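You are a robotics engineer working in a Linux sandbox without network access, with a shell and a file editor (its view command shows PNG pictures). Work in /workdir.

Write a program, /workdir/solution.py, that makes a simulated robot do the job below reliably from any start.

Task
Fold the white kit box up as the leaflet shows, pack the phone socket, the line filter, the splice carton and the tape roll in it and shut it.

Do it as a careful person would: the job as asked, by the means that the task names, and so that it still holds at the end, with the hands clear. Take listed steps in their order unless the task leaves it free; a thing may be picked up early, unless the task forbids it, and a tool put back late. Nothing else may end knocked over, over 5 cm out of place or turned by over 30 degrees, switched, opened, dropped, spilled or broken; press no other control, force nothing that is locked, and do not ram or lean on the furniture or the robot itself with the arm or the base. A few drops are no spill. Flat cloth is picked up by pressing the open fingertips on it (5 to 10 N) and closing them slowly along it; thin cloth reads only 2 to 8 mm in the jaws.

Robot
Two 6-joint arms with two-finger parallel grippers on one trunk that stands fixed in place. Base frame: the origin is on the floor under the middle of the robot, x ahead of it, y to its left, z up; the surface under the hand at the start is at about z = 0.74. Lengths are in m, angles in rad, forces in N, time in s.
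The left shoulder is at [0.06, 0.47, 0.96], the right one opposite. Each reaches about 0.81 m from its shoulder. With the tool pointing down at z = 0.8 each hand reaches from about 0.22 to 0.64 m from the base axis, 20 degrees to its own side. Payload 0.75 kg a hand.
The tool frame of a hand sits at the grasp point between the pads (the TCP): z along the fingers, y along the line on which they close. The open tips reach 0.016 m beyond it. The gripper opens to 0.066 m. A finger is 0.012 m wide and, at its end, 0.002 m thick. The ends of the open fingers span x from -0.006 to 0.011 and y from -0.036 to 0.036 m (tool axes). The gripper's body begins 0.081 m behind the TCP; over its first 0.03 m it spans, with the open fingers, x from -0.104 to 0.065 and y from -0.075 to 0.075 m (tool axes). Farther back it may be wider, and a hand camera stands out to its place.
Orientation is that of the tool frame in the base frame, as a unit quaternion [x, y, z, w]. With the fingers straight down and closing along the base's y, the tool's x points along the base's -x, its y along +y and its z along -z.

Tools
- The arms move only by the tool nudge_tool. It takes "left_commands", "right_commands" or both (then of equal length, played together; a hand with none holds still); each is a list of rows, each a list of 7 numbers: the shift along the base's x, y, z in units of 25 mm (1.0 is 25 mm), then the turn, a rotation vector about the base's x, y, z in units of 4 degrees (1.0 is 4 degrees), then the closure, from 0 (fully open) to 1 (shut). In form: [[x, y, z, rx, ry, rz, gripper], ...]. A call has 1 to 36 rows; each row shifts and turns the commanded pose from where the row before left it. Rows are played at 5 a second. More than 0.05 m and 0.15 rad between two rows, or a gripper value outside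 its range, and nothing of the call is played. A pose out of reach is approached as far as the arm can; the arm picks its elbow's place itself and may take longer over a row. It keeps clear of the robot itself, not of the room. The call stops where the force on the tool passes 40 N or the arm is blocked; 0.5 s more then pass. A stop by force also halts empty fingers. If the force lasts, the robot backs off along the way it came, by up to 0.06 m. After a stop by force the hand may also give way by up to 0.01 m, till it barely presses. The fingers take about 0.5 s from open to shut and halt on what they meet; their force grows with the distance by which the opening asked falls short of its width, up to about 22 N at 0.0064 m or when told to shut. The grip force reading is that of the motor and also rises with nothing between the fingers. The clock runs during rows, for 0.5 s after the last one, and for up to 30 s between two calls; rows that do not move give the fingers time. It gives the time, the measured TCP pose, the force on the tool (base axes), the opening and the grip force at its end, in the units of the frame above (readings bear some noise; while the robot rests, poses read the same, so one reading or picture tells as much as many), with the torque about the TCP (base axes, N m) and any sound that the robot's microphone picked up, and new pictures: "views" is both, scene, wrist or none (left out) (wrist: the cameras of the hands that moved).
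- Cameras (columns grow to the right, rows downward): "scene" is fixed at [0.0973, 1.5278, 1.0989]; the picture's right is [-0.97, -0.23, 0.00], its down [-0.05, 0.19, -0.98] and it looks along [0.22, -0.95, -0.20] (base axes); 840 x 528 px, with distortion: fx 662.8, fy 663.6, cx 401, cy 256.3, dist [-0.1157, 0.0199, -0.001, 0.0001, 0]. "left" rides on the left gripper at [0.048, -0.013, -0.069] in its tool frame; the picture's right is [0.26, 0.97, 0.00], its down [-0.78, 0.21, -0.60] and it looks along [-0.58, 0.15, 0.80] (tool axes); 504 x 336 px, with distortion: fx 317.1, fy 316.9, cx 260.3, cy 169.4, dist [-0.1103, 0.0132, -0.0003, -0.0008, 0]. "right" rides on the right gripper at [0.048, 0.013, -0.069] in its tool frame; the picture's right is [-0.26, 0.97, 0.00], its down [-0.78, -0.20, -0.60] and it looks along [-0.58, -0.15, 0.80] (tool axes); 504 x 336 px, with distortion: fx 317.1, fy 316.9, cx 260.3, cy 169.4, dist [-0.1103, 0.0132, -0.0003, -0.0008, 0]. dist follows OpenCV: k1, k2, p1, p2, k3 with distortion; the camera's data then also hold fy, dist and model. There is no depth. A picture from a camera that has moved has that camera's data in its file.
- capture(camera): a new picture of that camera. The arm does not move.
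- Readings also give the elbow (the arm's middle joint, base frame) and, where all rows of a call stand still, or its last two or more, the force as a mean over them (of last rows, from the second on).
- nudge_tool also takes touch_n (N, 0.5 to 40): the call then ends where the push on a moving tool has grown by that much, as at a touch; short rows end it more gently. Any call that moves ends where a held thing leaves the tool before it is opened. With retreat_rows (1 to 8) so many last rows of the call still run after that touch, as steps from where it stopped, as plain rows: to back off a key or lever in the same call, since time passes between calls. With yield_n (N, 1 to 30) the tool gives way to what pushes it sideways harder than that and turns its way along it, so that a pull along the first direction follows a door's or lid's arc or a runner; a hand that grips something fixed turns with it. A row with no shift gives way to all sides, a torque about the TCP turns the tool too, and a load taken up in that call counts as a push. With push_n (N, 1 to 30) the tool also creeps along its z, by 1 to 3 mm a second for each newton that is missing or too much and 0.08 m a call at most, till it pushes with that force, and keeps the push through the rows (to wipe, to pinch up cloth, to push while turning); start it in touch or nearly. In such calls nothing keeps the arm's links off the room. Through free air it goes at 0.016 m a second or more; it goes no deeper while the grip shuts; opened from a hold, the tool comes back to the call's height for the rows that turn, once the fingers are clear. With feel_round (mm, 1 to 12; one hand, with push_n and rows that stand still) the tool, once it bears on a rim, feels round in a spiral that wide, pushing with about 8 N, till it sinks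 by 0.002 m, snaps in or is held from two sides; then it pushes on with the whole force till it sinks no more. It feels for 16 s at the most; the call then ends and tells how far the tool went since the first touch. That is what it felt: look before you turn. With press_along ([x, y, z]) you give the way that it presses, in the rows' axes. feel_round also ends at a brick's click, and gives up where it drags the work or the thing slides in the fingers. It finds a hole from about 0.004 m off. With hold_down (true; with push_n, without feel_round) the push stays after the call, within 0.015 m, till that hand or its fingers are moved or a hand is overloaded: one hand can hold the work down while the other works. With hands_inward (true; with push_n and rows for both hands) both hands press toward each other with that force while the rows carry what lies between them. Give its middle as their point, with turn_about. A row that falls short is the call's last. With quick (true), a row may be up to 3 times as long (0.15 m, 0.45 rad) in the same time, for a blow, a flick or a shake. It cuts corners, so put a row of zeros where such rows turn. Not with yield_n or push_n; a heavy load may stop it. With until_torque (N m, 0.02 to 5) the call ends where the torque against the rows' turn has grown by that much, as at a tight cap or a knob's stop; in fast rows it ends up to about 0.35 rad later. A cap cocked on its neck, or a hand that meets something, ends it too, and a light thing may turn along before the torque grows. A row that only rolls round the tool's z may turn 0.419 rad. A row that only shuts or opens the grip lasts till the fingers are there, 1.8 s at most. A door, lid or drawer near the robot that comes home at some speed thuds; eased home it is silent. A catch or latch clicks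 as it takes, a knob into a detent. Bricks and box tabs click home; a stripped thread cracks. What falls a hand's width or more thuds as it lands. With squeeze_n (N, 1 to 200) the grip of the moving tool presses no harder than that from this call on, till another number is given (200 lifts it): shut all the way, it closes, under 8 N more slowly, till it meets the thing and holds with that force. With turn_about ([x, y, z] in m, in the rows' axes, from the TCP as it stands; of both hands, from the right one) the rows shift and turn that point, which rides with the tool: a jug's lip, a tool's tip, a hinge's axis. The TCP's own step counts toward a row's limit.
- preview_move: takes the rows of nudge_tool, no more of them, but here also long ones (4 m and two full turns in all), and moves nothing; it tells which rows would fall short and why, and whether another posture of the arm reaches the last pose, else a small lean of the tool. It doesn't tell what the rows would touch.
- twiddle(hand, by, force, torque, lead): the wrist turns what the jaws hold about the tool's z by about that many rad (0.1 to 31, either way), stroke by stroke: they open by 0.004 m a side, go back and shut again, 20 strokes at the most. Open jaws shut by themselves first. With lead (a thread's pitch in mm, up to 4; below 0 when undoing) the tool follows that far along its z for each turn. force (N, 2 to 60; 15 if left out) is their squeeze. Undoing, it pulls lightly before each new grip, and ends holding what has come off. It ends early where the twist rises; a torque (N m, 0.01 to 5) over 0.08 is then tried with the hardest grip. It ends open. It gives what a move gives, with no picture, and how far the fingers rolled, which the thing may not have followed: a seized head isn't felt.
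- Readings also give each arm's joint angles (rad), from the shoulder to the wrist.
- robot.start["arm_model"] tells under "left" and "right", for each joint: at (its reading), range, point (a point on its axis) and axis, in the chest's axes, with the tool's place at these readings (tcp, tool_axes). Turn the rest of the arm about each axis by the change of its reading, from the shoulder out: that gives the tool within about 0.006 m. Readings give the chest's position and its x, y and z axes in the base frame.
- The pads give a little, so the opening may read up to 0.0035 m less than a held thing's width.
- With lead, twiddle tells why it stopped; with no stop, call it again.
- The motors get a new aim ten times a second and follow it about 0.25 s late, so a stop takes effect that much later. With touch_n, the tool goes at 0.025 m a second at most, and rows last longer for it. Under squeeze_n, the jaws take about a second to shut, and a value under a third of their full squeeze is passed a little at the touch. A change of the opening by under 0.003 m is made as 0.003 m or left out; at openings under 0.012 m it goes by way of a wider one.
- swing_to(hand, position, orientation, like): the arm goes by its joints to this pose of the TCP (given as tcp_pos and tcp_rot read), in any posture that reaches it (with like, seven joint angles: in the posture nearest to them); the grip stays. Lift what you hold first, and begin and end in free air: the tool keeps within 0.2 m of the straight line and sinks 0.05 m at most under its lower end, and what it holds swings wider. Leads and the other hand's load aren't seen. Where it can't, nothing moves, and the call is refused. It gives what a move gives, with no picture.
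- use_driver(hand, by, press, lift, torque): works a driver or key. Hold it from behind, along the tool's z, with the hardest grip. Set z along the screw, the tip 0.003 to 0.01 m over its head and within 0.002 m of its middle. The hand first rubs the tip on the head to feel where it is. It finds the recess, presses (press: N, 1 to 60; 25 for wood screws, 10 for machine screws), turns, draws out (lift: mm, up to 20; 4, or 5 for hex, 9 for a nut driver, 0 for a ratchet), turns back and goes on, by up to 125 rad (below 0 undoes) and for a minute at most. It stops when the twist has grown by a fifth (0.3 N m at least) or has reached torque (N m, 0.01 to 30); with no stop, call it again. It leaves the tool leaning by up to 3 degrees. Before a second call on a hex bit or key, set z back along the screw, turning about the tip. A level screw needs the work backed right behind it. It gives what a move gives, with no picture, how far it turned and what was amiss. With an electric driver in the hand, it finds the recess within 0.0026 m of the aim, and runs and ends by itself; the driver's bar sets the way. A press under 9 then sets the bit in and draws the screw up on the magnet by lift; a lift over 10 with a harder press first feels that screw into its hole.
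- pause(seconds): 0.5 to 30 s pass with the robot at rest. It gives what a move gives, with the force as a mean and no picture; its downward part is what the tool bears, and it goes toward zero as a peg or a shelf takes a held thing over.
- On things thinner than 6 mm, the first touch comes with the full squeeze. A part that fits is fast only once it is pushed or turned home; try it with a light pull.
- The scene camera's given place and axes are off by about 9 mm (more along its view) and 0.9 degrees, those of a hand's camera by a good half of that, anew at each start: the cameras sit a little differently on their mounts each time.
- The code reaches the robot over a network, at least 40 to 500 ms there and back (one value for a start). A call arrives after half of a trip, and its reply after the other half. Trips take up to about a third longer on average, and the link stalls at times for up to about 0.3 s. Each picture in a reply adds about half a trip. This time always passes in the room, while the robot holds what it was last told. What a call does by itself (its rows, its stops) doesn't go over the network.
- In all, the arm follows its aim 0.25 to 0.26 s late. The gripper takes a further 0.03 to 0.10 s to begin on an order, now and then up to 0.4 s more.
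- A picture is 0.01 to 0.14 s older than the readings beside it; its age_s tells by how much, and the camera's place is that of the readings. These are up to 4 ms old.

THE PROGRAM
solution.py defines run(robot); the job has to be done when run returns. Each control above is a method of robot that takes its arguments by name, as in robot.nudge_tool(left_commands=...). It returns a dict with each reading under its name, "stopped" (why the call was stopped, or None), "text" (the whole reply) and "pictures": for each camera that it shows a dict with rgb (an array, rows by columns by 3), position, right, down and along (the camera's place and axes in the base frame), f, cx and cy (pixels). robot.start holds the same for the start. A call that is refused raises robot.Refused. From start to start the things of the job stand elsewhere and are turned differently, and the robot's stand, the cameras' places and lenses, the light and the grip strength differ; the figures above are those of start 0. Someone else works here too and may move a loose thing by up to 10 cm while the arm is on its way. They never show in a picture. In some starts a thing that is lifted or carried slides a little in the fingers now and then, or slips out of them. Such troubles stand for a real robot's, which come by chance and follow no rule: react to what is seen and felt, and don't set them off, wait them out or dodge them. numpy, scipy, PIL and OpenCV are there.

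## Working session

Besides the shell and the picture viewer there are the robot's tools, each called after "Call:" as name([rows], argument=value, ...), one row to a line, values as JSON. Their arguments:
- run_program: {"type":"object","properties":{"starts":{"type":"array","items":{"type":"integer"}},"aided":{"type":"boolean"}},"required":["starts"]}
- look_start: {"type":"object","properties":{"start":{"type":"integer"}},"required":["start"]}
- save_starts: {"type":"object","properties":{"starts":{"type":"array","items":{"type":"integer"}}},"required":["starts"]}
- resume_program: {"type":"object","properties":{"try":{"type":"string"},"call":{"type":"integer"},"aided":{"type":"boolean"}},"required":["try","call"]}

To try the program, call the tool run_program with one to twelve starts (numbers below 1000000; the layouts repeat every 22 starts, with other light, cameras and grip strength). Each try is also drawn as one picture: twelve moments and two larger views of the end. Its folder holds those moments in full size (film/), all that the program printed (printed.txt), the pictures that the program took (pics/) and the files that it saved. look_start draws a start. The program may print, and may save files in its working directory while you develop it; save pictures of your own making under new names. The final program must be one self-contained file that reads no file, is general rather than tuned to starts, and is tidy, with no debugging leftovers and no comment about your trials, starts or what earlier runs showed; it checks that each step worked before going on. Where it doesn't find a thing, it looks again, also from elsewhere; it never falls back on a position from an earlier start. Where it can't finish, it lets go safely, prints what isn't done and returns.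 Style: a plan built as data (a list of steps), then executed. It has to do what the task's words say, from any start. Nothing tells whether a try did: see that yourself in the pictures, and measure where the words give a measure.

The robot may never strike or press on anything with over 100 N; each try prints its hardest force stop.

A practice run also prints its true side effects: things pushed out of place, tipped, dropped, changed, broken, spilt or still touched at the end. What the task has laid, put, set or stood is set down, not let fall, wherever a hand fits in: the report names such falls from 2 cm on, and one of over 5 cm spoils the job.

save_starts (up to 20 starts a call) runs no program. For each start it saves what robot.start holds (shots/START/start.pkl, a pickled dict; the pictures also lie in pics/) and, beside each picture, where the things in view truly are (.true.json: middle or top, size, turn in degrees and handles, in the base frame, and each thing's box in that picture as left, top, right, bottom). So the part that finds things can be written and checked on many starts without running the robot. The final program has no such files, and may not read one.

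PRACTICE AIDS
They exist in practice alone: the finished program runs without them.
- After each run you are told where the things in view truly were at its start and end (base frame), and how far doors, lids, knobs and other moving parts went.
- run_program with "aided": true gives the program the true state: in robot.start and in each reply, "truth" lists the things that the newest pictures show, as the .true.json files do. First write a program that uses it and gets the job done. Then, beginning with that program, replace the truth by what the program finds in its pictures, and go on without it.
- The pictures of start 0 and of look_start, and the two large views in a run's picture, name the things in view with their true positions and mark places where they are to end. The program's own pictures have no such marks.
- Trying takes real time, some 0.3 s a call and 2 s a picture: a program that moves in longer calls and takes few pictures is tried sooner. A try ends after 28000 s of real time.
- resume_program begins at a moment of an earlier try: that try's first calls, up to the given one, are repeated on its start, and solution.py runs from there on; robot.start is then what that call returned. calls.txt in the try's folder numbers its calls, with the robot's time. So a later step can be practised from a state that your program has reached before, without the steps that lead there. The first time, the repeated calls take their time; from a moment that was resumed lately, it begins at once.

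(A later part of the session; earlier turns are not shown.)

```bash
cd /workdir; sed -n 331,640p src/b_vision.py
```

```text
    def doubts(self, information):
        """What stays uncertain, as mm at the box's edges."""
        return np.sqrt(np.diag(inv(self.known + information))) * self.wanted

    def promise(self, picture, T=None):
        """The information to be had from a picture like this one, taken from this pose."""
        edges = box_edges(picture, self.box, T, cuts=True)
        J = self.slopes(picture, edges, T)[picture.shows(edges.pixels, 15) & (sample(picture.fingers, edges.pixels) == 0)]
        return J.T @ J * TRUST


Fit = namedtuple("Fit", "box share score doubt")
TRUST = .12    # the weight of an edge point, per px squared; neighbours err alike


def fit_box(pictures, box, loose, leave_out=()):
    """Refine the box's place and angles on its edges."""
    free = Freedom(box, loose)
    x = np.zeros(len(free.known))
    for reach in (7, 3.5, 2):
        parts = []
        for picture in pictures:
            edges = box_edges(picture, free.varied(x), cuts=True)
            used = in_sight(picture, edges.pixels) & ~np.isin(RIM_PANEL[edges.index], leave_out)
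            parts.append((np.nan_to_num(-match_box(picture, edges, reach), nan=99)[used], free.slopes(picture, edges)[used]))
        e, J = map(np.concatenate, zip(*parts))
        for scale in np.geomspace(reach / 2, reach / 3, 8):
            weighted = J.T / (1 + (e / scale) ** 2) ** 2 * TRUST
            step = -np.linalg.solve(weighted @ J + free.known, weighted @ e + free.known @ x)
            x, e = x + step, e + J @ step
    close = (np.abs(e) < 1.3).sum()
    return Fit(free.varied(x), close / max(len(e), 40), close - .4 * len(e), free.doubts(weighted @ J).max())


def locate_box(pictures, box, loose):
    """Fit the box near where it was or, failing that, farther off. loose gives the range of angles of the panels that may have moved."""
    unsure = [member for name in loose for member in family(name)]
    fits, tried = [], []
    for slack in (0, 18, 50, 130):
        if slack > 18 and max(fit.share for fit in fits) > .85:
            break
        start = search_box(pictures, box, slack, slack / 4, 10, unsure)[0] if slack > 18 else box
        start = search_box(pictures, start, 18, 4, 3, unsure)[0] if slack else box
        start = fit_box(pictures, start, {}, unsure).box
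        if all(norm(start.rim()[0] - other, axis=1).max() > 2 for other in tried):
            tried.append(start.rim()[0])
            start, lead = best_angles(pictures, start, loose)
            fit = fit_box(pictures, start, loose)
            fits.append(fit._replace(doubt=max(fit.doubt, 3 / (lead + .1))))
    return max(fits, key=lambda fit: fit.score)


# ---------------------------------------------------------------- the things to pack

BENCH = CARD_TOP - CARD
SIZES = {"phone socket": (55, 55, 24), "line filter": (60, 40, 22), "splice carton": (70, 45, 25), "tape roll": (54, 54, 19)}
GRID = np.stack([*np.mgrid[230:770:3, -420:930:3], np.zeros((180, 450))], -1)    # the bench, seen from above


class Item:
    """One of the things to pack, lying flat."""

    def __init__(self, name, x, y, yaw):
        self.name, self.x, self.y, self.yaw = name, x, y, yaw
        self.length, self.width, self.height = SIZES[name]
        self.round = name == "tape roll"

    @property
    def frame(self):
        return pose([self.x, self.y, BENCH], about_z(np.radians(self.yaw)))

    def rim(self):
        """Points round its foot and the directions that lead off it, in its own axes."""
        if self.round:
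            outward = np.array([[cosd(a), sind(a), 0] for a in range(0, 360, 9)])
            return outward * self.width / 2, outward
        return rim_samples(np.array([[1, -1], [1, 1], [-1, 1], [-1, -1]]) * [self.length, self.width] / 2, 5)

    def points(self):
        """Points all over its top."""
        rim = self.rim()[0]
        return carry(self.frame, np.concatenate([rim * scale for scale in np.linspace(.1, 1, 8)]) + EZ * self.height)


def colour_of(picture, name):
    """How much each pixel looks like this thing, from 0 to about 1."""
    red, green, blue = cv2.split(picture.smooth + 1)
    if name == "phone socket":
        return np.float32(blue / picture.level * 3)
    if name == "line filter":
        return np.float32(np.clip((.62 - red / picture.level) / .25, 0, 1))
    likeness = (red / green - 1.65) / .6 if name == "tape roll" else (.8 - blue / red / picture.bench_tint) / .25 * (green > .62 * red)
    return np.float32(np.clip(likeness, 0, 1) * (red > 25))


def likely_places(picture, name, colour, count=6):
    """The bench points over which the picture has a spot of this thing's colour and size; for the socket, its jack."""
    pixels = picture.project(GRID + EZ * (BENCH + SIZES[name][2]))
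    seen = np.float32(picture.shows(pixels) & (sample(picture.fingers, pixels) == 0))
    blurred = lambda image, size: cv2.GaussianBlur(sample(image, pixels) * seen, (0, 0), size / 3)
    white = blurred(picture.card * (picture.blue > .6 * picture.level), 13)
    if name == "phone socket":
        spots = (1 - blurred(np.float32(picture.blue > .72 * cv2.dilate(picture.blue, square(25))), 4)) * (white - .45) * 3 * seen
    elif name == "splice carton":
        spots = blurred(colour, 22) * white * 2
    else:
        spots = blurred(colour, 17) - blurred(colour, 40)
    tops = np.argwhere((spots == cv2.dilate(spots, square(13))) & (spots > .04))
    return [GRID[tuple(top)] for top in sorted(tops, key=lambda top: -spots[tuple(top)])[:count]]


def search_item(picture, colour, item, shift, spin, steps):
    """Slide and turn a thing's outline over the picture; the best place and the mean contrast along its outline."""
    grid = np.linspace(-shift, shift, steps)
    shifts = np.array([(x, y, 0) for x in grid for y in grid])[:, None]
    rim, off_rim = item.rim()
    best, across = (-np.inf, item), max(1.8, shift / steps * 2)
    for yaw in [item.yaw] if item.round else item.yaw + np.linspace(-spin, spin, 2 * steps + 1):
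        T = Item(item.name, item.x, item.y, yaw).frame
        points, outward = carry(T, rim), off_rim @ T[:3, :3].T
        side_shows = (((picture.pose[:3, 3] - points) * outward).sum(1) > 0) & (item.name != "phone socket")
        points[~side_shows, 2] += item.height
        inner, outer = (picture.project(points + shifts + outward * s) for s in (-across, across))
        seen = picture.shows(outer) & (sample(picture.fingers, outer) == 0)
        score = (np.tanh(1.5 * (sample(colour, inner) - sample(colour, outer))) * seen).mean(1)
        k = score.argmax()
        if score[k] > best[0]:
            best = (score[k], Item(item.name, item.x + shifts[k, 0, 0], item.y + shifts[k, 0, 1], yaw))
    return best[1], best[0]


def find_item(picture, name, known=None):
    """The thing as the picture shows it, or None, and how clearly. It is readily believed to be where it was known to be."""
    colour, found = colour_of(picture, name), [(None, 0)]
    if known:
        item, score = search_item(picture, colour, known, 4, 6, 9)
        found.append((item, score + .2))
    for x, y, _ in likely_places(picture, name, colour):
        item = search_item(picture, colour, Item(name, x, y, 0), *((8, 45, 9) if name == "phone socket" else (33, 90, 17)))[0]
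        found.append(search_item(picture, colour, item, 3, 6, 7))
    return max(found, key=lambda pair: pair[1])


def bare_bench(picture):
    """Where on the grid the picture shows nothing but the bench."""
    pixels = picture.project(GRID + EZ * BENCH)
    return broad(in_sight(picture, pixels) & (np.abs(sample(picture.tint, pixels) / picture.bench_tint - 1) < .15), 3)


# ---------------------------------------------------------------- calibration

# Three edges of a finger (tool axes, y from its inner face), each with a point beside it on the finger.
FINGER_EDGES = np.array([[(8.11, 2.16, 15.26), (16.07, 19.76, -25)], [(8.11, 0, 15.26), (-1.64, 0, 15.26)],
                         [(-1.64, 0, 15.26), (-16.43, 4.04, -25)]])
# Spreads of the joint offsets and of the errors of the camera's mount, the arm's base and the tool.
SPREADS = np.r_[.015, .015, .015, .06, .04, .05, [5] * 3, [.007] * 3, [8] * 3, [.012] * 3, .4, .4, .8, [.001] * 3]


def finger_samples():
    points, along, outward = [], [], []
    for s in (1, -1):
        for (a, b), ts in zip(FINGER_EDGES, (np.linspace(.08, 1, 10), np.linspace(.15, .85, 6), np.linspace(.08, 1, 10))):
            for t in ts:
                p = a + (b - a) * t
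                points.append((p + EY * OPEN / 2) * [1, s, 1])
                along.append(unit(b - a) * [1, s, 1])
                outward.append(unit(p - [0, 3, -5]) * [1, s, 1])
    return np.array(points), np.array(along), np.array(outward)


class Camera:
    """A hand's camera. Its pictures of the flat blank and of the fingers calibrate it and its arm."""

    def __init__(self, rig, arm):
        self.rig, self.arm, self.rng = rig, arm, np.random.default_rng(1)
        self.last = Picture(rig.robot.start["pictures"][arm.name], arm)
        self.mount = self.last.mount
        self.forget()

    def forget(self):
        self.views, self.fingers, self.tints, self.hidden = [], None, None, None
        self.adopt(np.zeros(24))

    def pose_at(self, q, values=None):
        offsets, mount, base, tool = (self.values if values is None else values).reshape(4, 6)
        return twist(base) @ self.arm.forward(q + offsets) @ twist(tool) @ twist(mount) @ self.mount

    def take(self):
        """The picture of the last move, or a new one."""
        name = self.arm.name
        shot = self.rig.reply.get("pictures", {}).pop(name, None) or self.rig.robot.capture(camera=name)["pictures"][name]
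        picture = self.last = Picture(shot, self.arm)
        picture.pose = self.pose_at(picture.q)
        picture.fingers = picture.dark if self.hidden is None else self.hidden
        picture.hidden = picture.dark | picture.fingers
        picture.judge(*(self.tints or self.guess_tints(picture)))
        return picture

    @staticmethod
    def guess_tints(picture):
        tints = picture.tint[picture.smooth[..., 0] >= np.percentile(picture.smooth[..., 0], 40)]
        card, bench = np.percentile(tints, [97, 25])
        return (card, bench) if card > 1.25 * bench else (1.6 * bench, bench)

    def aim(self, target, distance, R):
        """The tool pose with these axes from which the camera sees the target in its middle."""
        T = pose(R=R) @ self.mount
        return pose(np.asarray(target) - T[:3, 2] * distance - T[:3, 3], R)

    def add_view(self, picture, box, slack):
        """Fit the camera's pose to the flat blank's outline. Returns whether it fits."""
        T = box.frame @ inv(search_box([picture], box, slack, slack / 6, max(3, slack / 10))[0].frame) @ picture.pose
        for reach in (16, 12, 8, 5, 3, 2):
            points, pixels, normals = box_edges(picture, box, T)[2:5]
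            found, good = find_edges(picture.blue if reach < 8 else picture.paleness, pixels, normals, reach, 14)
            good &= picture.shows(pixels) & in_sight(picture, found)
            if good.sum() < 60:
                return False
            errors = lambda x: ((picture.project(points[good], T @ twist(x)) - found[good]) * normals[good]).sum(1)
            fit = least_squares(lambda x: np.r_[errors(x), x[:3] / 50, x[3:] * 5], np.zeros(6),
                                loss="cauchy", f_scale=reach / 4, x_scale=[1] * 3 + [.003] * 3)
            T = T @ twist(fit.x)
        expected = in_sight(picture, pixels).sum()
        if (np.abs(fit.fun[:-6]) < .7).sum() < max(50, .65 * expected):
            return False
        weight = np.linalg.cholesky(fit.jac.T @ fit.jac).T
        self.views.append((picture, inv(box.frame) @ T, weight))
        inner, outer = (np.median(sample(picture.tint, pixels[good] + s * normals[good])) for s in (-6, 6))
        self.tints = (inner, outer) if self.tints is None else tuple(.7 * np.array(self.tints) + .3 * np.array([inner, outer]))
        return True

    def find_fingers(self):
        """Against the brightest background of all views, find the fingers' edges and mask them."""
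        picture = self.views[0][0]
        red = np.sort([view[0].smooth[..., 0] for view in self.views], 0)[-2]
        self.hidden = cv2.dilate((red < .55 * np.median(red)).astype(np.uint8), square(9))
        points, along, outward = finger_samples()
        x = np.zeros(6)
        for reach in (30, 15, 6, 3, 2):
            pixels, normals = image_normals(picture, points, along, outward, twist(x) @ self.mount)
            found, good = find_edges(-red, pixels, normals, reach, 25)
            good &= picture.shows(found)

            def errors(x, p=points[good], f=found[good], n=normals[good]):
                return ((picture.project(p, twist(x) @ self.mount) - f) * n).sum(1)
            x = least_squares(lambda x: np.r_[errors(x), x / SPREADS[6:12] / 4], x, loss="soft_l1",
                              f_scale=reach / 4, x_scale=SPREADS[6:12]).x
        self.fingers = errors

    def adjust(self, box, free_box):
        """Find the errors that explain all views, and with free_box the blank's place too."""
        def errors(x):
            frame = box.but(*x[24:] * free_box).frame
            parts = [x[:24] / SPREADS, x[24:] / 200]
            for picture, seen, weight in self.views:
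                D = inv(frame @ seen) @ self.pose_at(picture.q, x[:24])
                parts.append(weight @ np.r_[D[:3, 3], cv2.Rodrigues(D[:3, :3])[0].ravel()] * 1.2)
            if self.fingers:
                parts.append(self.fingers(x[6:12]) * 3)
            return np.concatenate(parts)
        fit = least_squares(errors, np.r_[self.values, 0, 0, 0], x_scale=np.r_[SPREADS, 10, 10, 1], loss="soft_l1", f_scale=3)
        self.adopt(fit.x[:24])
        self.misfits = norm(fit.fun[27:27 + 6 * len(self.views)].reshape(-1, 6), axis=1)
        box = box.but(*fit.x[24:] * free_box)
        if len(self.views) > 5 and self.misfits.max() > max(12, 4 * np.median(self.misfits)):
            del self.views[self.misfits.argmax()]
            return self.adjust(box, free_box)
        return box

    def adopt(self, values):
        self.values = np.array(values)
        offsets, _, base, tool = self.values.reshape(4, 6)
        self.arm.offsets, self.arm.base, self.arm.tool = offsets, twist(base), twist(tool)

    def viewpoints(self, frame, extent, distances, floor, count):
        """Joint angles from which the camera looks down at points within this extent of a frame's origin."""
        arm, options = self.arm, []
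        for _ in range(8000):
            tilt, nod, spin, *offset = self.rng.uniform(-1, 1, 6)
            R = turn(EX, 40 * tilt) @ turn(EY, 35 * nod) @ turn(EZ, 140 * spin) @ DOWN
            if (R @ self.mount[:3, 2])[2] > -.72:
                continue
            T = self.aim(carry(frame, np.multiply(offset, [*extent, 0])), self.rng.uniform(*distances), R)
            x, _, z = T[:3, 3]
            if 270 < x < 490 and 270 < x - 130 * R[0, 2] < 490 and z > floor and arm.room([T]) > .25:
                q = arm.joints_for(T)
                options += [q] * int(abs(q[3]) < 1.3 and abs(q[5]) < 2.6)
            if len(options) == count:
                break
        return options

    def plan_views(self, box, count):
        """Poses over the blank that tell most about the errors, in a short order."""
        options, gains = self.viewpoints(box.frame @ pose(EY * 60), (50, 210), (230, 400), BENCH + 100, 120), []
        for q in options:
            C = inv(self.pose_at(q))
            moved = [C @ self.pose_at(q, self.values + d) for d in np.diag(SPREADS) * .01]
            J = np.array([np.r_[D[:3, 3] / .5, logr(D[:3, :3]) / .0015] for D in moved]).T * 100
            gains.append(J.T @ J)
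        known, chosen = np.eye(24), []
        while len(chosen) < min(count, len(options)):
            k = max(set(range(len(options))) - set(chosen), key=lambda k: np.linalg.slogdet(known + gains[k])[1])
            known = known + gains[k]
            chosen.append(k)
        return sorted((options[k] for k in chosen), key=lambda q: q[5] * np.sign(-self.arm.q[5] + 1e-9))
```

```bash
cd /workdir; cat src/c_setup.py src/d_strokes.py
```

```text
# ---------------------------------------------------------------- keeping track

# Where to look for the things, in this order (base frame).
LOOKOUTS = [(420, -90), (560, -130), (420, -240), (560, 30), (320, 20), (600, -270), (660, -100), (600, 220), (300, 220), (420, 300),
            (420, 660), (600, 450)]
CLEARLY = .55    # the score from which a thing counts as seen
INSIDE = 82      # how far from the floor's middle a thing may reach, clear of the wings and the flap


def cells(points):
    """The indices of the grid's cells under these points."""
    index = np.round((np.asarray(points)[..., :2] - GRID[0, 0, :2]) / 3).astype(int)
    return tuple(np.clip(index, 0, np.array(GRID.shape[:2]) - 1).T)


def heights_of(points):
    """How high these points stand over the bench in and beside each cell of the grid."""
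    heights = np.zeros(GRID.shape[:2], np.float32)
    np.maximum.at(heights, cells(points), points[:, 2] - BENCH)
    return cv2.dilate(heights, square(3))


def distance_from(mask):
    return 3 * cv2.distanceTransform(np.uint8(~mask), cv2.DIST_L2, 5)


class Job:
    """The robot, its cameras, and what is known of the box, the things and the bench."""

    def __init__(self, robot):
        self.rig = Rig(robot)
        self.left, self.right = self.rig.left, self.rig.right
        self.cameras = {arm: Camera(self.rig, arm) for arm in (self.left, self.right)}
        self.box, self.stirred, self.unsure = None, False, {}
        self.items, self.lost, self.bench_end = {}, {}, np.inf
        self.bare, self.searched = np.zeros((2, *GRID.shape[:2]), bool)
        self.attempt = 0

    def other(self, arm):
        return self.right if arm is self.left else self.left

    def calibrated(self):
        return [arm for arm, camera in self.cameras.items() if camera.hidden is not None]

    def heights(self, without=None):
        return heights_of(np.concatenate([self.box.points()] + [item.points() for name, item in self.items.items() if name != without]))

    def park(self, arm):
        T = placed([300, 400 * arm.side, 1000], DOWN)
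        if arm.adrift or norm((arm.true_pose(arm.aim) - T)[:3, 3]) > 40:
            self.rig.travel(arm, T, squeeze_n=FULL_SQUEEZE)

    def withdraw(self):
        """Ease off, let go, and take both hands up and away."""
        self.stirred = True
        for arm in (self.right, self.left):
            T = arm.true_pose()
            if arm.adrift:
                arm.width = arm.opening
            if carry(T, TIP)[2] < BENCH + 170:
                back = T @ pose(-EZ * 70)
                for via in (Via(T, min(arm.opening + 12 * (arm.squeeze > 3), OPEN), EZ * 0, 3), back, pose(EZ * 60) @ back):
                    with suppress(Trouble):
                        self.rig.move(arm, via, may_stop=True, squeeze_n=FULL_SQUEEZE)
        for arm in (self.right, self.left):
            with suppress(Trouble):
                self.park(arm)

    def touch(self, *panels, between=(-4, 104)):
        """Note that the box and these panels are about to move."""
        self.stirred = True
        self.unsure.update(dict.fromkeys(panels, between))

    def assume(self, angles):
        self.box = self.box.but(angles=angles)

    def picture_from(self, arm, T):
        self.park(self.other(arm))
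        self.rig.travel(arm, T, OPEN, views="wrist", squeeze_n=FULL_SQUEEZE)
        picture = self.cameras[arm].take()
        self.bare |= bare_bench(picture)
        return picture

    def view(self, arm, point, extent, distance, cost, tried=()):
        """A picture of the surroundings of a point, from the pose that costs least with the way to it."""
        camera, floor = self.cameras[arm], max(self.box.points()[:, 2].max(), BENCH + 60) + 60
        options = camera.viewpoints(pose(point), (extent, extent), (distance - 40, distance + 40), floor, 50)
        if not options:
            raise Trouble(f"the {arm.name} camera has no view of {np.round(point)}")
        way = lambda q, start: np.abs((q - start) * [1, 1, 1, .7, .7, .6]).max()
        q = min(options, key=lambda q: cost(camera.pose_at(q)) + .25 * way(q, arm.aim) + sum(way(q, other) < .45 for other in tried))
        return self.picture_from(arm, arm.true_pose(q))

    def view_box(self, boxes, pictures, distance):
        """One more picture of the box, the one that adds most to these, whichever of the boxes is true."""
        freedoms, last = [Freedom(box, self.unsure) for box in boxes], self.cameras[self.left].last
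        known = [sum(free.promise(picture) for picture in pictures) for free in freedoms]
        cost = lambda T: np.mean([free.doubts(had + free.promise(last, T)).sum() for free, had in zip(freedoms, known)])
        placements = boxes[0].placements()
        middles = [carry(placements[name], FACES[name].mean(0)) for name in self.unsure if distance < 400]
        point = np.mean(middles * 2 + [carry(boxes[0].frame, EY * 30)], 0)
        return self.view(self.left, point, 70, distance, cost, [picture.q for picture in pictures])

    def look(self):
        """Find the box and the panels that were touched since the last look, from as many sides as it takes."""
        pictures, boxes, distance = [], [self.box], 290
        for round_ in range(7 * self.stirred):
            pictures = pictures[-2:] + [self.view_box(boxes, pictures[-2:], distance)]
            standing = {name: (angle - 9, angle + 9) for name, angle in self.box.angles.items() if angle > 30 and name not in ROLLED}
            fit = locate_box(pictures, self.box, {**standing, **self.unsure} if round_ > 2 else self.unsure)
            surprising = any(abs(fit.box.angles[name] - self.box.angles[name]) > 25 for name in self.unsure)
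            if fit.share > .86 - .04 * round_ and fit.doubt < 1.1 + .4 * round_ and (round_ or not surprising):
                self.box, self.unsure, self.stirred = fit.box, {}, False
                return
            distance = 290 if fit.share > .6 else 420
            if fit.share > .6:
                self.box = Box(fit.box.x, fit.box.y, fit.box.yaw, self.box.angles)
            boxes = [self.box] + [fit.box] * int(fit.share > .6)
        if self.stirred:
            raise Trouble("the box is not to be made out")

    def angle(self, *panels):
        """How far these panels are folded in all, after a new look if one is due."""
        self.look()
        return sum(self.box.angles[name] for name in panels)

    def note_item(self, picture, name):
        item, score = find_item(picture, name, self.items.get(name))
        if score > CLEARLY:
            self.items[name], self.bench_end = item, min(self.bench_end, item.y)
            self.lost.pop(name, None)
            self.bare |= distance_from(heights_of(item.points()) > 0) < 10
        return score > CLEARLY

    def survey(self, x, y):
        """Look down at this part of the bench with the nearer camera and note the things there."""
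        point = np.array([x, y, BENCH])
        arm = min(self.calibrated(), key=lambda arm: norm(arm.shoulder - point))
        picture = self.view(arm, point, 20, 330, lambda T: 3 * T[2, 2])
        for name in [name for name in SIZES if name not in self.items]:
            self.note_item(picture, name)
        pixels = picture.project(GRID + EZ * BENCH)
        self.searched |= distance_from(~picture.shows(pixels) | (sample(picture.fingers, pixels) > 0)) > 30

    def lose(self, name, point):
        """Note that a thing is no longer known to be anywhere, but may be near this point."""
        self.items.pop(name, None)
        self.lost[name] = point[:2]

    def packed(self, name):
        return name in self.items and (np.abs(carry(inv(self.box.frame), self.items[name].points())[:, :2]) < INSIDE + 4).all()

    def find(self, name):
        """The thing where it was last seen or put; if that isn't known, look for it all over the bench."""
        near = [self.lost[name] + offset for offset in ([0, 0], [50, -50], [-40, 50])] if name in self.lost else []
        for x, y in near + LOOKOUTS + [(self.box.x, self.box.y)]:
            if name not in self.items:
                with suppress(Trouble):
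                    self.survey(x, y)
        if name not in self.items:
            raise Trouble(f"the {name} is not to be seen")
        return self.items[name]


def find_blank(job):
    """Look down from high up, and from other places if need be, till the blank's outline fits."""
    camera = job.cameras[job.left]
    for x, y, distance in [(420, 230, 470), (420, 120, 430), (420, 350, 430), (470, 230, 400)]:
        T = camera.aim([x, y, CARD_TOP], distance, turn(EY, 12) @ turn(EZ, -15) @ DOWN)
        job.rig.travel(job.left, T, OPEN, views="wrist")
        picture = camera.take()
        guesses = [search_box([picture], Box(x, y - 60, yaw), 204, 20, 12) for yaw in (-40, 0, 40, 80)]
        box = max(guesses, key=lambda guess: guess[1])[0]
        if camera.add_view(picture, box, 24):
            return camera.adjust(box, True)
    raise Trouble("the blank is not to be seen")


def calibrate(job, hand, views):
    """Calibrate an arm and its camera on the blank. The left one finds the blank and so sets the frame for both."""
    rig, arm = job.rig, job.rig.arms[hand]
    camera, sets_frame = job.cameras[arm], arm is job.left
    camera.forget()
    if not sets_frame:
        job.look()
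    job.park(job.other(arm))
    box = find_blank(job) if sets_frame else job.box
    for q in camera.plan_views(box, views):
        rig.travel(arm, arm.true_pose(q), OPEN, views="wrist")
        if camera.add_view(camera.take(), box, 60 if len(camera.views) < 4 else 18):
            box = camera.adjust(box, sets_frame)
    if len(camera.views) < views * .6:
        raise Trouble(f"the {hand} camera saw the blank too seldom")
    camera.find_fingers()
    job.box = box = camera.adjust(box, sets_frame)
    for picture, _, _ in camera.views:
        picture.pose = camera.pose_at(picture.q)
        job.bare |= bare_bench(picture)
    job.bare |= heights_of(box.points()) > 0
    job.touch()
    job.look()
    return norm((job.box.frame - box.frame)[:3, 3]) < 5


# ---------------------------------------------------------------- creasing

# Where on its crease each panel is worked (box axes), and how far the panel reaches from there.
CREASES = {"left side": ((-91, 10), 51.9), "right side": ((91, 10), 51.9), "inner wall": ((0, -149), 53.1),
           "left lid wing": ((-87.5, 255), 45.1), "right lid wing": ((87.5, 255), 45.1), "lid flap": ((0, 328.7), 44.7)}
KEPT, ELASTIC = .587, 12.4    # a fold springs back to KEPT * (its largest angle - ELASTIC)
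# The places in front of the robot where the arms reach all that they have to.
CREASING_PLACE, FOLDING_PLACE = Box(385, 165, 0), Box(385, 135, 0)

# Ways to hold on to a panel's edge: squeeze, the anchor's press and inward draw, and whether to halt half way.
Manner = namedtuple("Manner", "squeeze press draw halts")
MANNERS = [Manner(6, 20, 2, True), Manner(5, 21, 0, False)]


def rest_after(angle):
    return max(0, KEPT * (angle - ELASTIC))


class Crease:
    """Strokes of one hand that fold a panel up from the bench.

    The inner fingertip, the anchor, holds the card down beside the crease. The outer finger takes
    the panel's edge, and the hand rolls about the anchor.
    """

    def __init__(self, job, arm, name, rest):
        self.rig, self.arm, self.rest = job.rig, arm, rest
        point, self.length = CREASES[name]
        self.inset = np.interp(rest, [30, 60], [24, 44])
        self.outward = job.box.frame[:3, :3] @ PANELS[name].outward

        def merit(way):
            self.sense, self.pitch, self.top, shift = way
            self.hinge = carry(job.box.frame, np.r_[point, 0] + EY * shift)
            poses = [self.pose(0, 60, 75)] + [self.pose(roll, 50) for roll in np.linspace(0, self.top, 7)]
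            room = self.room = arm.room(poses)
            spin = abs(arm.joints_for(poses[0])[5] - arm.q[5]) if room > 0 else 0
            return min(room, .28) + 4 * min(room, .08) - .003 * (abs(self.pitch) + spin) - .005 * (self.pitch > 0) - .0004 * shift + .024 * self.top
        tops, shifts = (36,) if name == "inner wall" else (45, 39), (0, 30, 60) if name == "left side" else (0,)
        merit(max(product((1, -1), (0, -12, 12, -20, 20, -28), tops, shifts), key=merit))
        self.press = np.interp(norm((self.hinge - arm.shoulder)[:2]), [250, 450], [11, 14])

    def anchor_point(self, width):
        return TIP - [TIP_WIDTH / 2 * np.sign(self.pitch), self.sense * (width / 2 + TIP_THICKNESS), 0]

    def pose(self, roll, width, up=0):
        c, s = cosd(roll), sind(roll)
        R = tool_axes(self.outward * s - EZ * c, self.sense * (self.outward * c + EZ * s)) @ turn(EY, self.pitch)
        anchor = self.hinge - self.outward * (self.inset + TIP_THICKNESS) + EZ * (up + .5)
        return pose(anchor - R @ self.anchor_point(width), R)

    def measured_inset(self):
        return (self.hinge - carry(self.arm.true_pose(), self.anchor_point(self.arm.opening))) @ self.outward - TIP_THICKNESS

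    def gap(self, inset, angle, roll):
        """The opening at which the outer finger holds the panel at this angle, by its edge or with the tip."""
        depth = self.length * sind(angle - roll) - inset * sind(roll)
        by_edge = inset * cosd(roll) + self.length * cosd(angle - roll) + CARD / 2 * sind(angle - roll) - RECESS * max(depth, 0)
        return max(by_edge, (inset * sind(angle) + CARD) / sind(angle - roll)) if angle - roll > 80 else by_edge

    def move(self, *vias, **options):
        return self.rig.move(self.arm, *vias, **options)

    def seat(self, inset, roll, width, press):
        self.inset = inset
        self.rig.travel(self.arm, self.pose(0, OPEN, 75), OPEN, squeeze_n=FULL_SQUEEZE)
        self.move(Via(self.pose(roll, width, 4), width), Via())
        self.rig.settle(self.arm, 1.2)
        self.move(Via(self.pose(roll, width), rows=1), Via(force=-EZ * press, rows=2))

    def lift(self, manner):
        """Take the panel by its edge and roll it up. Returns the angle at which it should rest."""
        rest, L = self.rest, self.length
        flat, reach = rest < 4, L * cosd(rest)
        seated = min(OPEN - reach - 3.2, 22)
        width, plant = seated + reach + 3, np.interp(rest, [0, 4, 10], [-1.4, -1, .3])
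        force = lambda roll: -EZ * np.interp(roll, [15, 40], [manner.press, self.press]) - self.outward * manner.draw
        self.seat(seated, plant, width, manner.press)
        self.move(Via(self.pose(plant, width - 3), width - 10, force(0), 2), Via(rows=4), squeeze_n=5)
        inset = np.clip(self.arm.opening - reach, 1, seated + 4)
        self.inset = np.clip(self.measured_inset(), seated - 3, seated + 1)
        angle_at = lambda roll: roll + np.degrees(np.arcsin(np.clip(sind(rest) + inset * sind(roll) / L, 0, 1)))
        rolls = np.r_[0, 1, 2.5, 4.5, 7, 10, 13, 16:self.top - 1:3.5, self.top] if flat else np.r_[2, 5:self.top - 1:4, self.top]
        slack = 0
        width_at = lambda roll: self.gap(inset, angle_at(roll), roll) + slack
        for stage in np.split(rolls, [np.searchsorted(rolls, 23.1)] if flat and manner.halts else []):
            done = self.move(*[Via(self.pose(roll, width_at(roll)), width_at(roll) - 8, force(roll), 1) for roll in stage],
                             squeeze_n=manner.squeeze + (stage[-1] < 25), may_stop=True)
            slack += self.arm.opening - width_at(stage[-1])
            if not done or self.arm.squeeze < 1.5:
                break
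        self.release()
        return rest_after(angle_at(self.top))

    def release(self):
        """Ease the anchor, let the panel spring back and rise clear of it."""
        T, width = self.arm.true_pose(), self.arm.opening
        aside = T[:3, 1] * self.sense * (OPEN - width) / 2
        self.move(Via(force=-EZ * 6, rows=1), Via(pose(aside / 2) @ T, width + 1, rows=1), Via(pose(aside) @ T, (width + OPEN) / 2, rows=1),
                  Via(pose(aside + EZ * 3) @ T, OPEN, EZ * 0, 1), pose(aside + EZ * 15 + self.outward * 8) @ T,
                  self.pose(0, OPEN, 70), squeeze_n=FULL_SQUEEZE)

    def fold(self, goal):
        """Push a panel that stands well up past the upright, the further the further in the anchor fits. Returns as lift does."""
        rest = self.rest
        inset = min(OPEN - self.gap(0, rest, 0) - 7, self.length)
        goal = min(goal, np.interp(inset, [15, 30, 42], [128, 140, 175]))
        assist = np.degrees(np.arcsin(np.clip((sind(44) - sind(rest)) * self.length / inset, sind(2), sind(24))))
        freed = assist + np.degrees(np.arcsin(min(1, sind(rest) + inset * sind(assist) / self.length)))
        roll_at = lambda angle: np.clip(angle - 78, np.interp(angle, [rest, freed, freed + 30], [2, assist, 2]), self.top)
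        width_at = lambda angle: self.gap(inset, angle, roll_at(angle))
        angles = [rest]
        for angle in np.arange(rest, goal, .25):
            if width_at(angles[-1]) - width_at(angle) > 2.9 or abs(roll_at(angle) - roll_at(angles[-1])) > 3.9:
                angles.append(angle)
        force = lambda angle: -EZ * np.interp(roll_at(angle), [20, 45], [20, 17]) - self.outward * 2
        at = lambda angle: self.pose(roll_at(angle), width_at(angle))
        self.seat(inset, 2, width_at(rest) + 7, 20)
        rising = [Via(at(a), width_at(a), force(a), 1) for a in angles + [goal]]
        upright = np.searchsorted(angles, 85)
        done = self.move(Via(at(rest), width_at(rest), force(rest), 3), *rising[1:upright], squeeze_n=8, may_stop=True)
        stuck = not done or self.arm.opening > self.arm.width + 16
        if stuck or not self.move(*rising[upright:], Via(), squeeze_n=FULL_SQUEEZE, may_stop=True):
            self.release()
            return rest
        back = [goal] + [a for a in angles[::-2] if a > 80]
        self.move(*[Via(at(a), width_at(late), -EZ * 10, 1) for late, a in zip(back, back[1:])], Via(rows=1))
        width = min(self.gap(inset, rest_after(goal), 2) + 14, OPEN)
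        self.move(Via(self.pose(2, width), width - 4, -EZ * 6, 3), Via(self.pose(2, width, 4), width, EZ * 0, 1), self.pose(0, width, 70))
        return rest_after(goal)


def pitched(arm, lean):
    """Box axes of a tool that closes across the box and leans toward its arm's own side, its camera below."""
    return leaning(arm.side * EX, 0, -lean)


def corner(point, R, side):
    """The pose that puts the fingertips' lower (1) or upper (-1) corners at this point."""
    return placed(np.asarray(point, float) - R[:, 0] * side * TIP_WIDTH / 2, R)


@contextmanager
def holding(job, arm, point, lean, force, width=40):
    """Hold the box down with both fingertips while the other hand works; then take both hands off."""
    rig, T = job.rig, job.box.frame @ corner(point, pitched(arm, lean), 1)
    up = pose(EZ * (100 - point[2]))
    job.park(job.other(arm))
    rig.travel(arm, up @ T, width, squeeze_n=FULL_SQUEEZE)
    job.touch()
    rig.move(arm, pose(EZ * 4) @ T, Via())
    rig.settle(arm)
    rig.move(arm, Via(T, rows=1), Via(force=-EZ * force, rows=3))
    yield job.other(arm)
    job.park(job.other(arm))
    rig.move(arm, Via(force=EZ * 0, rows=2), up @ arm.true_pose(arm.aim))


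def drag_nearer(job):
    """Press the fingertips on the blank's floor and draw it a little toward the creasing place."""
    arm, point = job.left, [-40, 70, .5]
    goal = job.box.toward(CREASING_PLACE, 1)
    way = carry(goal.frame, point) - carry(job.box.frame, point)
    shift = way * min(1, 60 / (norm(way) + 1))
    lean = arm.easiest((10, 25, 35, 0), lambda lean: [job.box.frame @ corner(point, pitched(arm, lean), 1)])
    with holding(job, arm, point, lean, 11):
        job.rig.move(arm, Via(force=shift / 15 - EZ * 11, rows=1), pose(shift) @ arm.true_pose(arm.aim), Via(rows=2), step=12)
        job.box = job.box.but(*shift[:2] * .85)


def slide_box(job, goal):
    """Pinch the standing left side and slide the box to its goal."""
    rig, arm, box, grip = job.rig, job.left, job.box, [-94, 0, 18]
    frames = [box.toward(goal, share).frame for share in np.linspace(0, 1, 7)]
    hands = [f(leaning(EX, 0, pitch)) for pitch in (0, 12, -12, 24, -24, 36, -36) for f in (np.array, flipped)]
    hold = placed(grip, arm.easiest(hands, lambda R: [frame @ placed(grip, R) for frame in frames[::3]]))
    rig.travel(arm, pose(EZ * 70) @ box.frame @ hold, 60, squeeze_n=FULL_SQUEEZE)
    job.touch()
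    rig.move(arm, box.frame @ hold, Via())
    rig.move(arm, Via(width=0, rows=4), Via(rows=2))
    job.box = box.toward(goal, 1)
    rig.move(arm, *[pose(EZ * 2) @ frame @ hold for frame in frames], goal.frame @ hold, Via(), step=12, spin=.05)
    rig.settle(arm)
    rig.move(arm, Via(width=56, rows=4), pose(EZ * 70) @ goal.frame @ hold)


def bring_to(job, place, within=(10, 10, 3)):
    job.look()
    if (np.abs([job.box.x - place.x, job.box.y - place.y, job.box.yaw - place.yaw]) < within).all():
        return True
    slide_box(job, place)


def crease(job, name, enough, over, place=CREASING_PLACE):
    """Work a panel with the left hand till it rests at this angle, at this place or wherever the blank lies. A fold goes no further than over."""
    panels = ["wall top"] if name == "inner wall" else [name]
    rest = job.angle(*panels)
    if rest >= enough:
        return True
    if not place or bring_to(job, place, (22, 22, 7)):
        stroke = Crease(job, job.left, name, max(rest, 0))
        if not place and stroke.room < .2 - .02 * job.attempt:
            return drag_nearer(job)
        job.touch(*panels)
        if rest >= 37 and name.endswith("side"):
            job.touch(*family(name)[1:], between=(-40, 8))
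        job.assume({panels[0]: stroke.lift(MANNERS[job.attempt % 2]) if rest < 37 else stroke.fold(over)})
```

```bash
cd /workdir; cat src/e_fold.py
```

```text
# ---------------------------------------------------------------- folding

def in_reach(job):
    """Whether the box lies where both hands reach it; if not, it is slid back there."""
    return bring_to(job, FOLDING_PLACE, (22, 22, 7))


def holding_floor(job, x=0):
    return holding(job, job.left, [x, 55, .5], 35, 16)


def holding_front_wall(job):
    return holding(job, job.right, [0, -90.5, 52], 45, 12, 56)


def fold_ear(job, arm, side, end):
    """One finger sweeps the ear round. A back ear is then pressed against its side wall, so that it stays in."""
    rig, frame, ear = job.rig, job.box.frame, f"{side} {end} ear"
    s, e, height = -SIDE[side], (1 if end == "back" else -1), 30
    slant = height / np.tan(np.radians(job.box.angles[f"{side} side"]))

    def at(R, inward, beyond, width, up=0):
        tips = [s * (91 + slant - inward + width / 2), e * (92.1 + beyond), height + up]
        return Via(frame @ placed(tips, R), width)
    splay = 30 * np.tan(np.radians(max(0, -job.box.angles[ear])))
    sweep = [(-24 - splay, 26, 8), (8, 32, 40), (26, 22, 52), (36, 2, 52), (36, -16, 52), (30, -28, 46)]
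    ways = [(22, 8), (32, 8), (40, 8), (42, 12), (48, 16)]
    hand = lambda lean, roll: leaning(arm.side * EX, roll * s * arm.side, -lean)
    lean, roll = arm.easiest(ways, lambda way: [at(hand(*way), *point).pose for point in sweep])
    R, gap = hand(lean, roll), 7 + .35 * roll
    rig.travel(arm, at(R, *sweep[0], 60).pose, 8, squeeze_n=FULL_SQUEEZE)
    job.touch(ear, between=(-40, 104))
    rig.move(arm, at(R, *sweep[0]), Via())
    rig.move(arm, *[at(R, *point) for point in sweep[1:]], step=9)
    if end == "back":
        rig.move(arm, at(R, slant + gap - 2, -28, gap)._replace(rows=6), Via(rows=2), at(R, *sweep[-1])._replace(rows=4))
    rig.move(arm, at(R, 36, -10, 52), at(R, 36, 22, 52), at(R, 36, 22, 52, 60), step=14)
    job.assume({ear: 90, f"{side} side": 91} if end == "back" else {ear: 70})


def front_ear_in(job, side):
    """The left hand holds the floor so near the side wall that one finger keeps the wall from tipping inward."""
    if job.angle(f"{side} front ear") > 55:
        return True
    if not in_reach(job):
        return False
    wall_top = 91 + 52 * cosd(min(job.angle(f"{side} side") + 1, 86))
    with holding_floor(job, (46 - wall_top) * SIDE[side]) as arm:
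        fold_ear(job, arm, side, "front")


def back_ears_in(job):
    sides = [side for side in ("right", "left") if job.angle(f"{side} back ear") < 80]
    if not sides:
        return True
    if not in_reach(job):
        return False
    with holding_front_wall(job) as arm:
        for side in sides:
            fold_ear(job, arm, side, "back")


def across_front(job, arm, x, path):
    """Waypoints in front of the box from (roll, opening, y, z of the outer fingertip), with the hand turned as suits the arm."""
    def vias(way):
        result = []
        for roll, width, y, z in path:
            R = leaning(EY, roll, way[0] * np.interp(roll, [10, 42], [1, 0]))
            tips = np.array([x, y, z]) + R[:, 1] * width / 2
            result.append(Via(job.box.frame @ placed(tips, flipped(R) if way[1] else R), width))
        return result
    ways = [(pitch, flip) for pitch in (0, -12, -20, -28) for flip in (False, True)]
    return vias(arm.easiest(ways, lambda way: [via.pose for via in vias(way)]))


def scoop(job, arm, path):
    """Slide a finger under the inner wall's raised edge, then follow this path there and back."""
    rig = job.rig
    above, before, *stroke = across_front(job, arm, 0, [(36, 34, -213, 70), (36, 34, -213, 4.4), (36, 34, -213, 2.4),
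                                                        (36, 34, -192, 2.4), (36, 34, -183, 11), *path, (36, 60, -215, 50)])
    rig.travel(arm, above.pose, above.width, squeeze_n=FULL_SQUEEZE)
    job.touch("front wall", "wall top", between=(-4, 86))
    rig.move(arm, before, Via())
    rig.settle(arm)
    rig.move(arm, *stroke[:3], step=6)
    rig.move(arm, *stroke[3:-3], Via(), step=9)
    rig.move(arm, *stroke[-3:])


def front_wall_up(job):
    if job.angle("front wall") > 14:
        return True
    if in_reach(job) and crease(job, "inner wall", 5, 0, FOLDING_PLACE):
        with holding_floor(job) as arm:
            scoop(job, arm, [(36, 50, -165, 24), (36, 62, -145, 48), (36, 66, -123, 62), (36, 66, -145, 50), (36, 66, -185, 46)])
            job.assume({"front wall": 26})


def inner_wall_creased(job):
    """With the front wall pinned down, the inner wall is bent over on its own creases."""
    if job.angle("wall top") > 45:
        return True
    if not in_reach(job):
        return False
    with holding(job, job.left, [0, -106, .5], 50, 18, 8) as arm:
        scoop(job, arm, [(40, 42, -172, 24), (44, 44, -155, 32), (46, 44, -138, 32), (48, 44, -127, 26),
                         (44, 50, -160, 34), (40, 60, -200, 42)])
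        job.assume({"front wall": 9, "wall top": 60})


def roll_inner_wall(job, arm):
    """The outer finger raises the front wall and backs it; the inner one rocks the inner wall over the ears and down."""
    rig = job.rig
    stages = dict(
        above=[(45, 66, -205, 45)],
        under=[(45, 66, -175, 12), (45, 66, -158, 3.5), (45, 66, -138, 3.5), (45, 66, -132, 12)],
        rise=[(46, 66, -128, 27), (52, 66, -119, 36), (58, 66, -106, 39)],
        upright=[(60, 66, -92, 41)],
        narrow=[(60, 46, -92, 41)],
        level=[(40, 45, -93, 41), (26, 41, -94, 40), (12, 35, -95.5, 40)],
        ease=[(30, 42, -96, 40), (58, 48, -96, 40), (58, 66, -97, 40), (58, 66, -105, 39)],
        down=[(10, 33, -96, 33), (8, 26, -96, 24), (4, 23, -96, 13), (0, 22, -97, 7)],
        home=[(0, 4, -94.5, 7)],
        off=[(0, 30, -107, 30), (0, 30, -107, 85)])
    vias = iter(across_front(job, arm, -10, sum(stages.values(), [])))
    stages = {name: [next(vias) for _ in path] for name, path in stages.items()}
    rig.travel(arm, stages["above"][0].pose, OPEN, squeeze_n=FULL_SQUEEZE)
    job.touch("front wall", "wall top", between=(-4, 180))
    job.assume({"front wall": 50, "wall top": 75})
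    for name in ("left side", "right side", "left front ear", "right front ear"):
        job.touch(name, between=(68, 92))
        job.assume({name: 80})
    for rock in range(6):
        for name in (["ease"] if rock else ["under", "rise"]) + ["upright", "narrow", "level"]:
            rig.move(arm, *stages[name], Via(), step=7, spin=.07)
        if rock and arm.miss()[2] < 7.5:
            break
    rig.move(arm, *stages["down"][:2], Via(), step=7, spin=.07)
    if arm.miss()[2] > 22:
        raise Trouble("the inner wall sits on the ears")
    rig.move(arm, *stages["down"][2:], Via(), step=7, spin=.07)
    if arm.miss()[2] < 15:
        click_tabs(job, arm, stages["home"][0].pose)
    rig.move(arm, Via(force=EZ * 0, rows=2), Via(width=30, rows=2), *stages["off"], squeeze_n=FULL_SQUEEZE)


def click_tabs(job, arm, low):
    """Pinch the double wall shut at its foot, ease the tabs into their slots, then grip it at the top and press them home."""
    rig, across = job.rig, job.box.frame[:3, 0]
    loosen = lambda: Via(width=12, force=EZ * 0, rows=2)
    for x in (0, 45, -30):
        at = pose(across * x) @ low
        moves = [([Via(at, 0, rows=5), Via(rows=3), loosen(), Via(rows=2)], FULL_SQUEEZE),
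                 ([Via(width=0, rows=3), Via(rows=5), Via(force=-EZ * 12, rows=2), Via(rows=3)], 6),
                 ([loosen(), pose(EZ * 36) @ at, Via(width=0, rows=3), Via(rows=2), Via(force=-EZ * 14, rows=2), Via(rows=3)], FULL_SQUEEZE),
                 ([Via(force=-EZ * 24, rows=2), Via(rows=3)], FULL_SQUEEZE)]
        if x:
            rig.move(arm, loosen(), pose(EZ * 36) @ at, at)
        for vias, squeeze in moves:
            rig.move(arm, *vias, squeeze_n=squeeze)
            if rig.clicks >= 2:
                return


def inner_wall_rolled(job):
    if job.rig.clicks >= 2:
        job.unsure = {}
        job.assume({**ROLLED, "left side": 89.5, "right side": 89.5})
        return True
    if in_reach(job):
        with holding_floor(job) as arm:
            roll_inner_wall(job, arm)


def lid_rise(box):
    """The angle at which the lid's far end stands over the back wall's foot."""
    return box.angles["back wall"] + .78 * box.angles["lid"]


def back_wall_up(job):
    """Pinch a wing and take the lid up till the back wall stands. Let go, the wall stays a little raised."""
    if job.angle("back wall") > 12 and lid_rise(job.box) > 8:
        return True
    if not in_reach(job):
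        return False
    rig, box = job.rig, job.box
    with holding_front_wall(job) as arm:
        def at(wall, lid, up=0):
            T = box.but(angles={"back wall": wall, "lid": lid}).placements()["lid"]
            lean = np.interp(wall + lid, [0, 20, 100], [8, 8, -48])
            return placed(carry(T, [-87.5, 212, 26 + up]), box.frame[:3, :3] @ pitched(arm, lean))
        resting = box.angles["back wall"], box.angles["lid"]
        rig.travel(arm, at(*resting, 70), 40, squeeze_n=FULL_SQUEEZE)
        job.touch("back wall", between=(-2, 70))
        job.touch("lid", between=(-20, 30))
        rig.move(arm, at(*resting), Via(), Via(width=12, rows=3))
        rig.move(arm, Via(width=0, rows=3), Via(rows=5), squeeze_n=6)
        rising = [at(wall, np.interp(wall, [0, 20, 90], [0, 10, 16])) for wall in range(14, 85, 10)]
        rig.move(arm, *rising, Via(), step=14)
        rig.move(arm, *rising[:0:-1], at(24, 0), Via(), step=14)
        rig.move(arm, Via(width=40, rows=3), at(24, 0, 65), squeeze_n=FULL_SQUEEZE)
        job.assume({"back wall": 19})


def on_outside(box, panel, along, lid, flap=0):
    """A point on the lid's or the flap's outer face (box axes) when the back wall stands, and the face's inward normal."""
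    T = inv(box.frame) @ box.but(angles={"back wall": 90, "lid": lid, "lid flap": flap}).placements()[panel]
    return carry(T, [0, PANELS[panel].hinge + along, -CARD]), T[:3, 2]


def lid_shut(job):
    """The left hand raises the lid, lowers it with one finger and backs the box with the other. The right tucks the flap in."""
    if job.angle("back wall", "lid") > 150 and job.box.points()[:, 2].max() < CARD_TOP + 59:
        return True
    if not in_reach(job):
        return False
    rig, box, arm, helper = job.rig, job.box, job.left, job.right
    rest, R = min(lid_rise(box), 70), pitched(helper, 45)
    arc = lambda radius, angle: ([0, 94.6 + radius * cosd(angle), max(radius * sind(angle), 6)], 48, 4)
    on_lid = lambda along, lid, roll, width: (on_outside(box, "lid", along, lid)[0], roll, width)
    backing = lambda dy, dz=0: box.frame @ corner([0, -96.1 + dy, 38 + dz], R, -1)

    def hooked(lid):
        point = on_outside(box, "lid", 62, lid)[0]
        return point, np.degrees(np.arctan2(point[2] - 43, 96.2 - point[1])), np.hypot(point[2] - 43, 96.2 - point[1]) - 1

    def behind(way, point, roll, width):
        hand = leaning(-EY, roll, way[0])
        tips = np.array(point) - hand[:, 1] * (width / 2 + 1) + EZ * abs(sind(way[0])) * TIP_WIDTH / 2
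        return Via(box.frame @ placed(tips, flipped(hand) if way[1] else hand), min(width, OPEN))

    def on_flap(along, lid, flap):
        point, normal = on_outside(box, "lid flap", along, lid, flap)
        return box.frame @ corner(point, R, np.clip(10 * R[:, 0] @ normal, -1, 1))
    raising = [arc(300, rest + 12), arc(275, rest - 8), arc(215, rest - 7),
               *[arc(np.interp(a, [20, 84], [208, 188]), a) for a in np.linspace(rest, 85, 8)],
               ([0, 104, 88], 48, 10), ([0, 96, 60], 48, 20)]
    lowering = [on_lid(8, 4, 48, 24), on_lid(24, 17, 48, 40), on_lid(28, 32, 46, 54), on_lid(34, 46, 44, 64),
                on_lid(48, 54, 42, 66), hooked(61), hooked(70)]
    ways = [(pitch, flip) for pitch in (0, 12, -12, 20, -20) for flip in (False, True)]
    way = arm.easiest(ways, lambda way: [behind(way, *point).pose for point in raising + lowering + [hooked(92)]])
    rig.travel(arm, behind(way, *raising[0]).pose, 4, squeeze_n=FULL_SQUEEZE)
    rig.travel(helper, backing(-25, 60), 56, squeeze_n=FULL_SQUEEZE)
    job.touch("back wall", "lid")
    rig.move(helper, backing(-15), backing(0), Via())
    rig.move(arm, *[behind(way, *point) for point in raising[1:-2]])
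    rig.move(arm, *[behind(way, *point) for point in raising[-2:]], step=14)
    rig.move(arm, *[behind(way, *point) for point in lowering], Via(), step=7)
    rig.settle(arm)
    inward = box.frame[:3, 1] * 2
    rig.move(helper, backing(-38, 10), backing(-40, 70), on_flap(31, 70, 42), on_flap(31, 70, 55))
    pushing = [Via(on_flap(30, 70, angle), force=inward, rows=2) for angle in (70, 85, 100, 115)]
    rig.play({helper: helper.path(pushing + [Via(rows=2)]), arm: arm.path([Via(force=-inward, rows=4)])})
    rig.play({arm: arm.path([behind(way, *hooked(81))._replace(rows=6), Via(rows=2)]),
              helper: helper.path([Via(on_flap(24, 78, 110), rows=6)])})
    T = helper.true_pose(helper.aim)
    rig.play({helper: helper.path([Via(pose([0, -15, 6]) @ T, force=EZ * 0, rows=2), pose([0, -80, 60]) @ T]),
              arm: arm.path([Via(force=EZ * 0, rows=2)])})
    rig.move(arm, behind(way, *hooked(91))._replace(rows=5), Via(force=-EZ * 4, rows=2), Via(rows=3))
    T = arm.true_pose(arm.aim)
    rig.move(arm, Via(pose([0, 6, 5]) @ T, force=EZ * 0, rows=2), pose([0, 12, 120]) @ T)
    job.assume({"back wall": 89, "lid": 92, "lid flap": 88})
```

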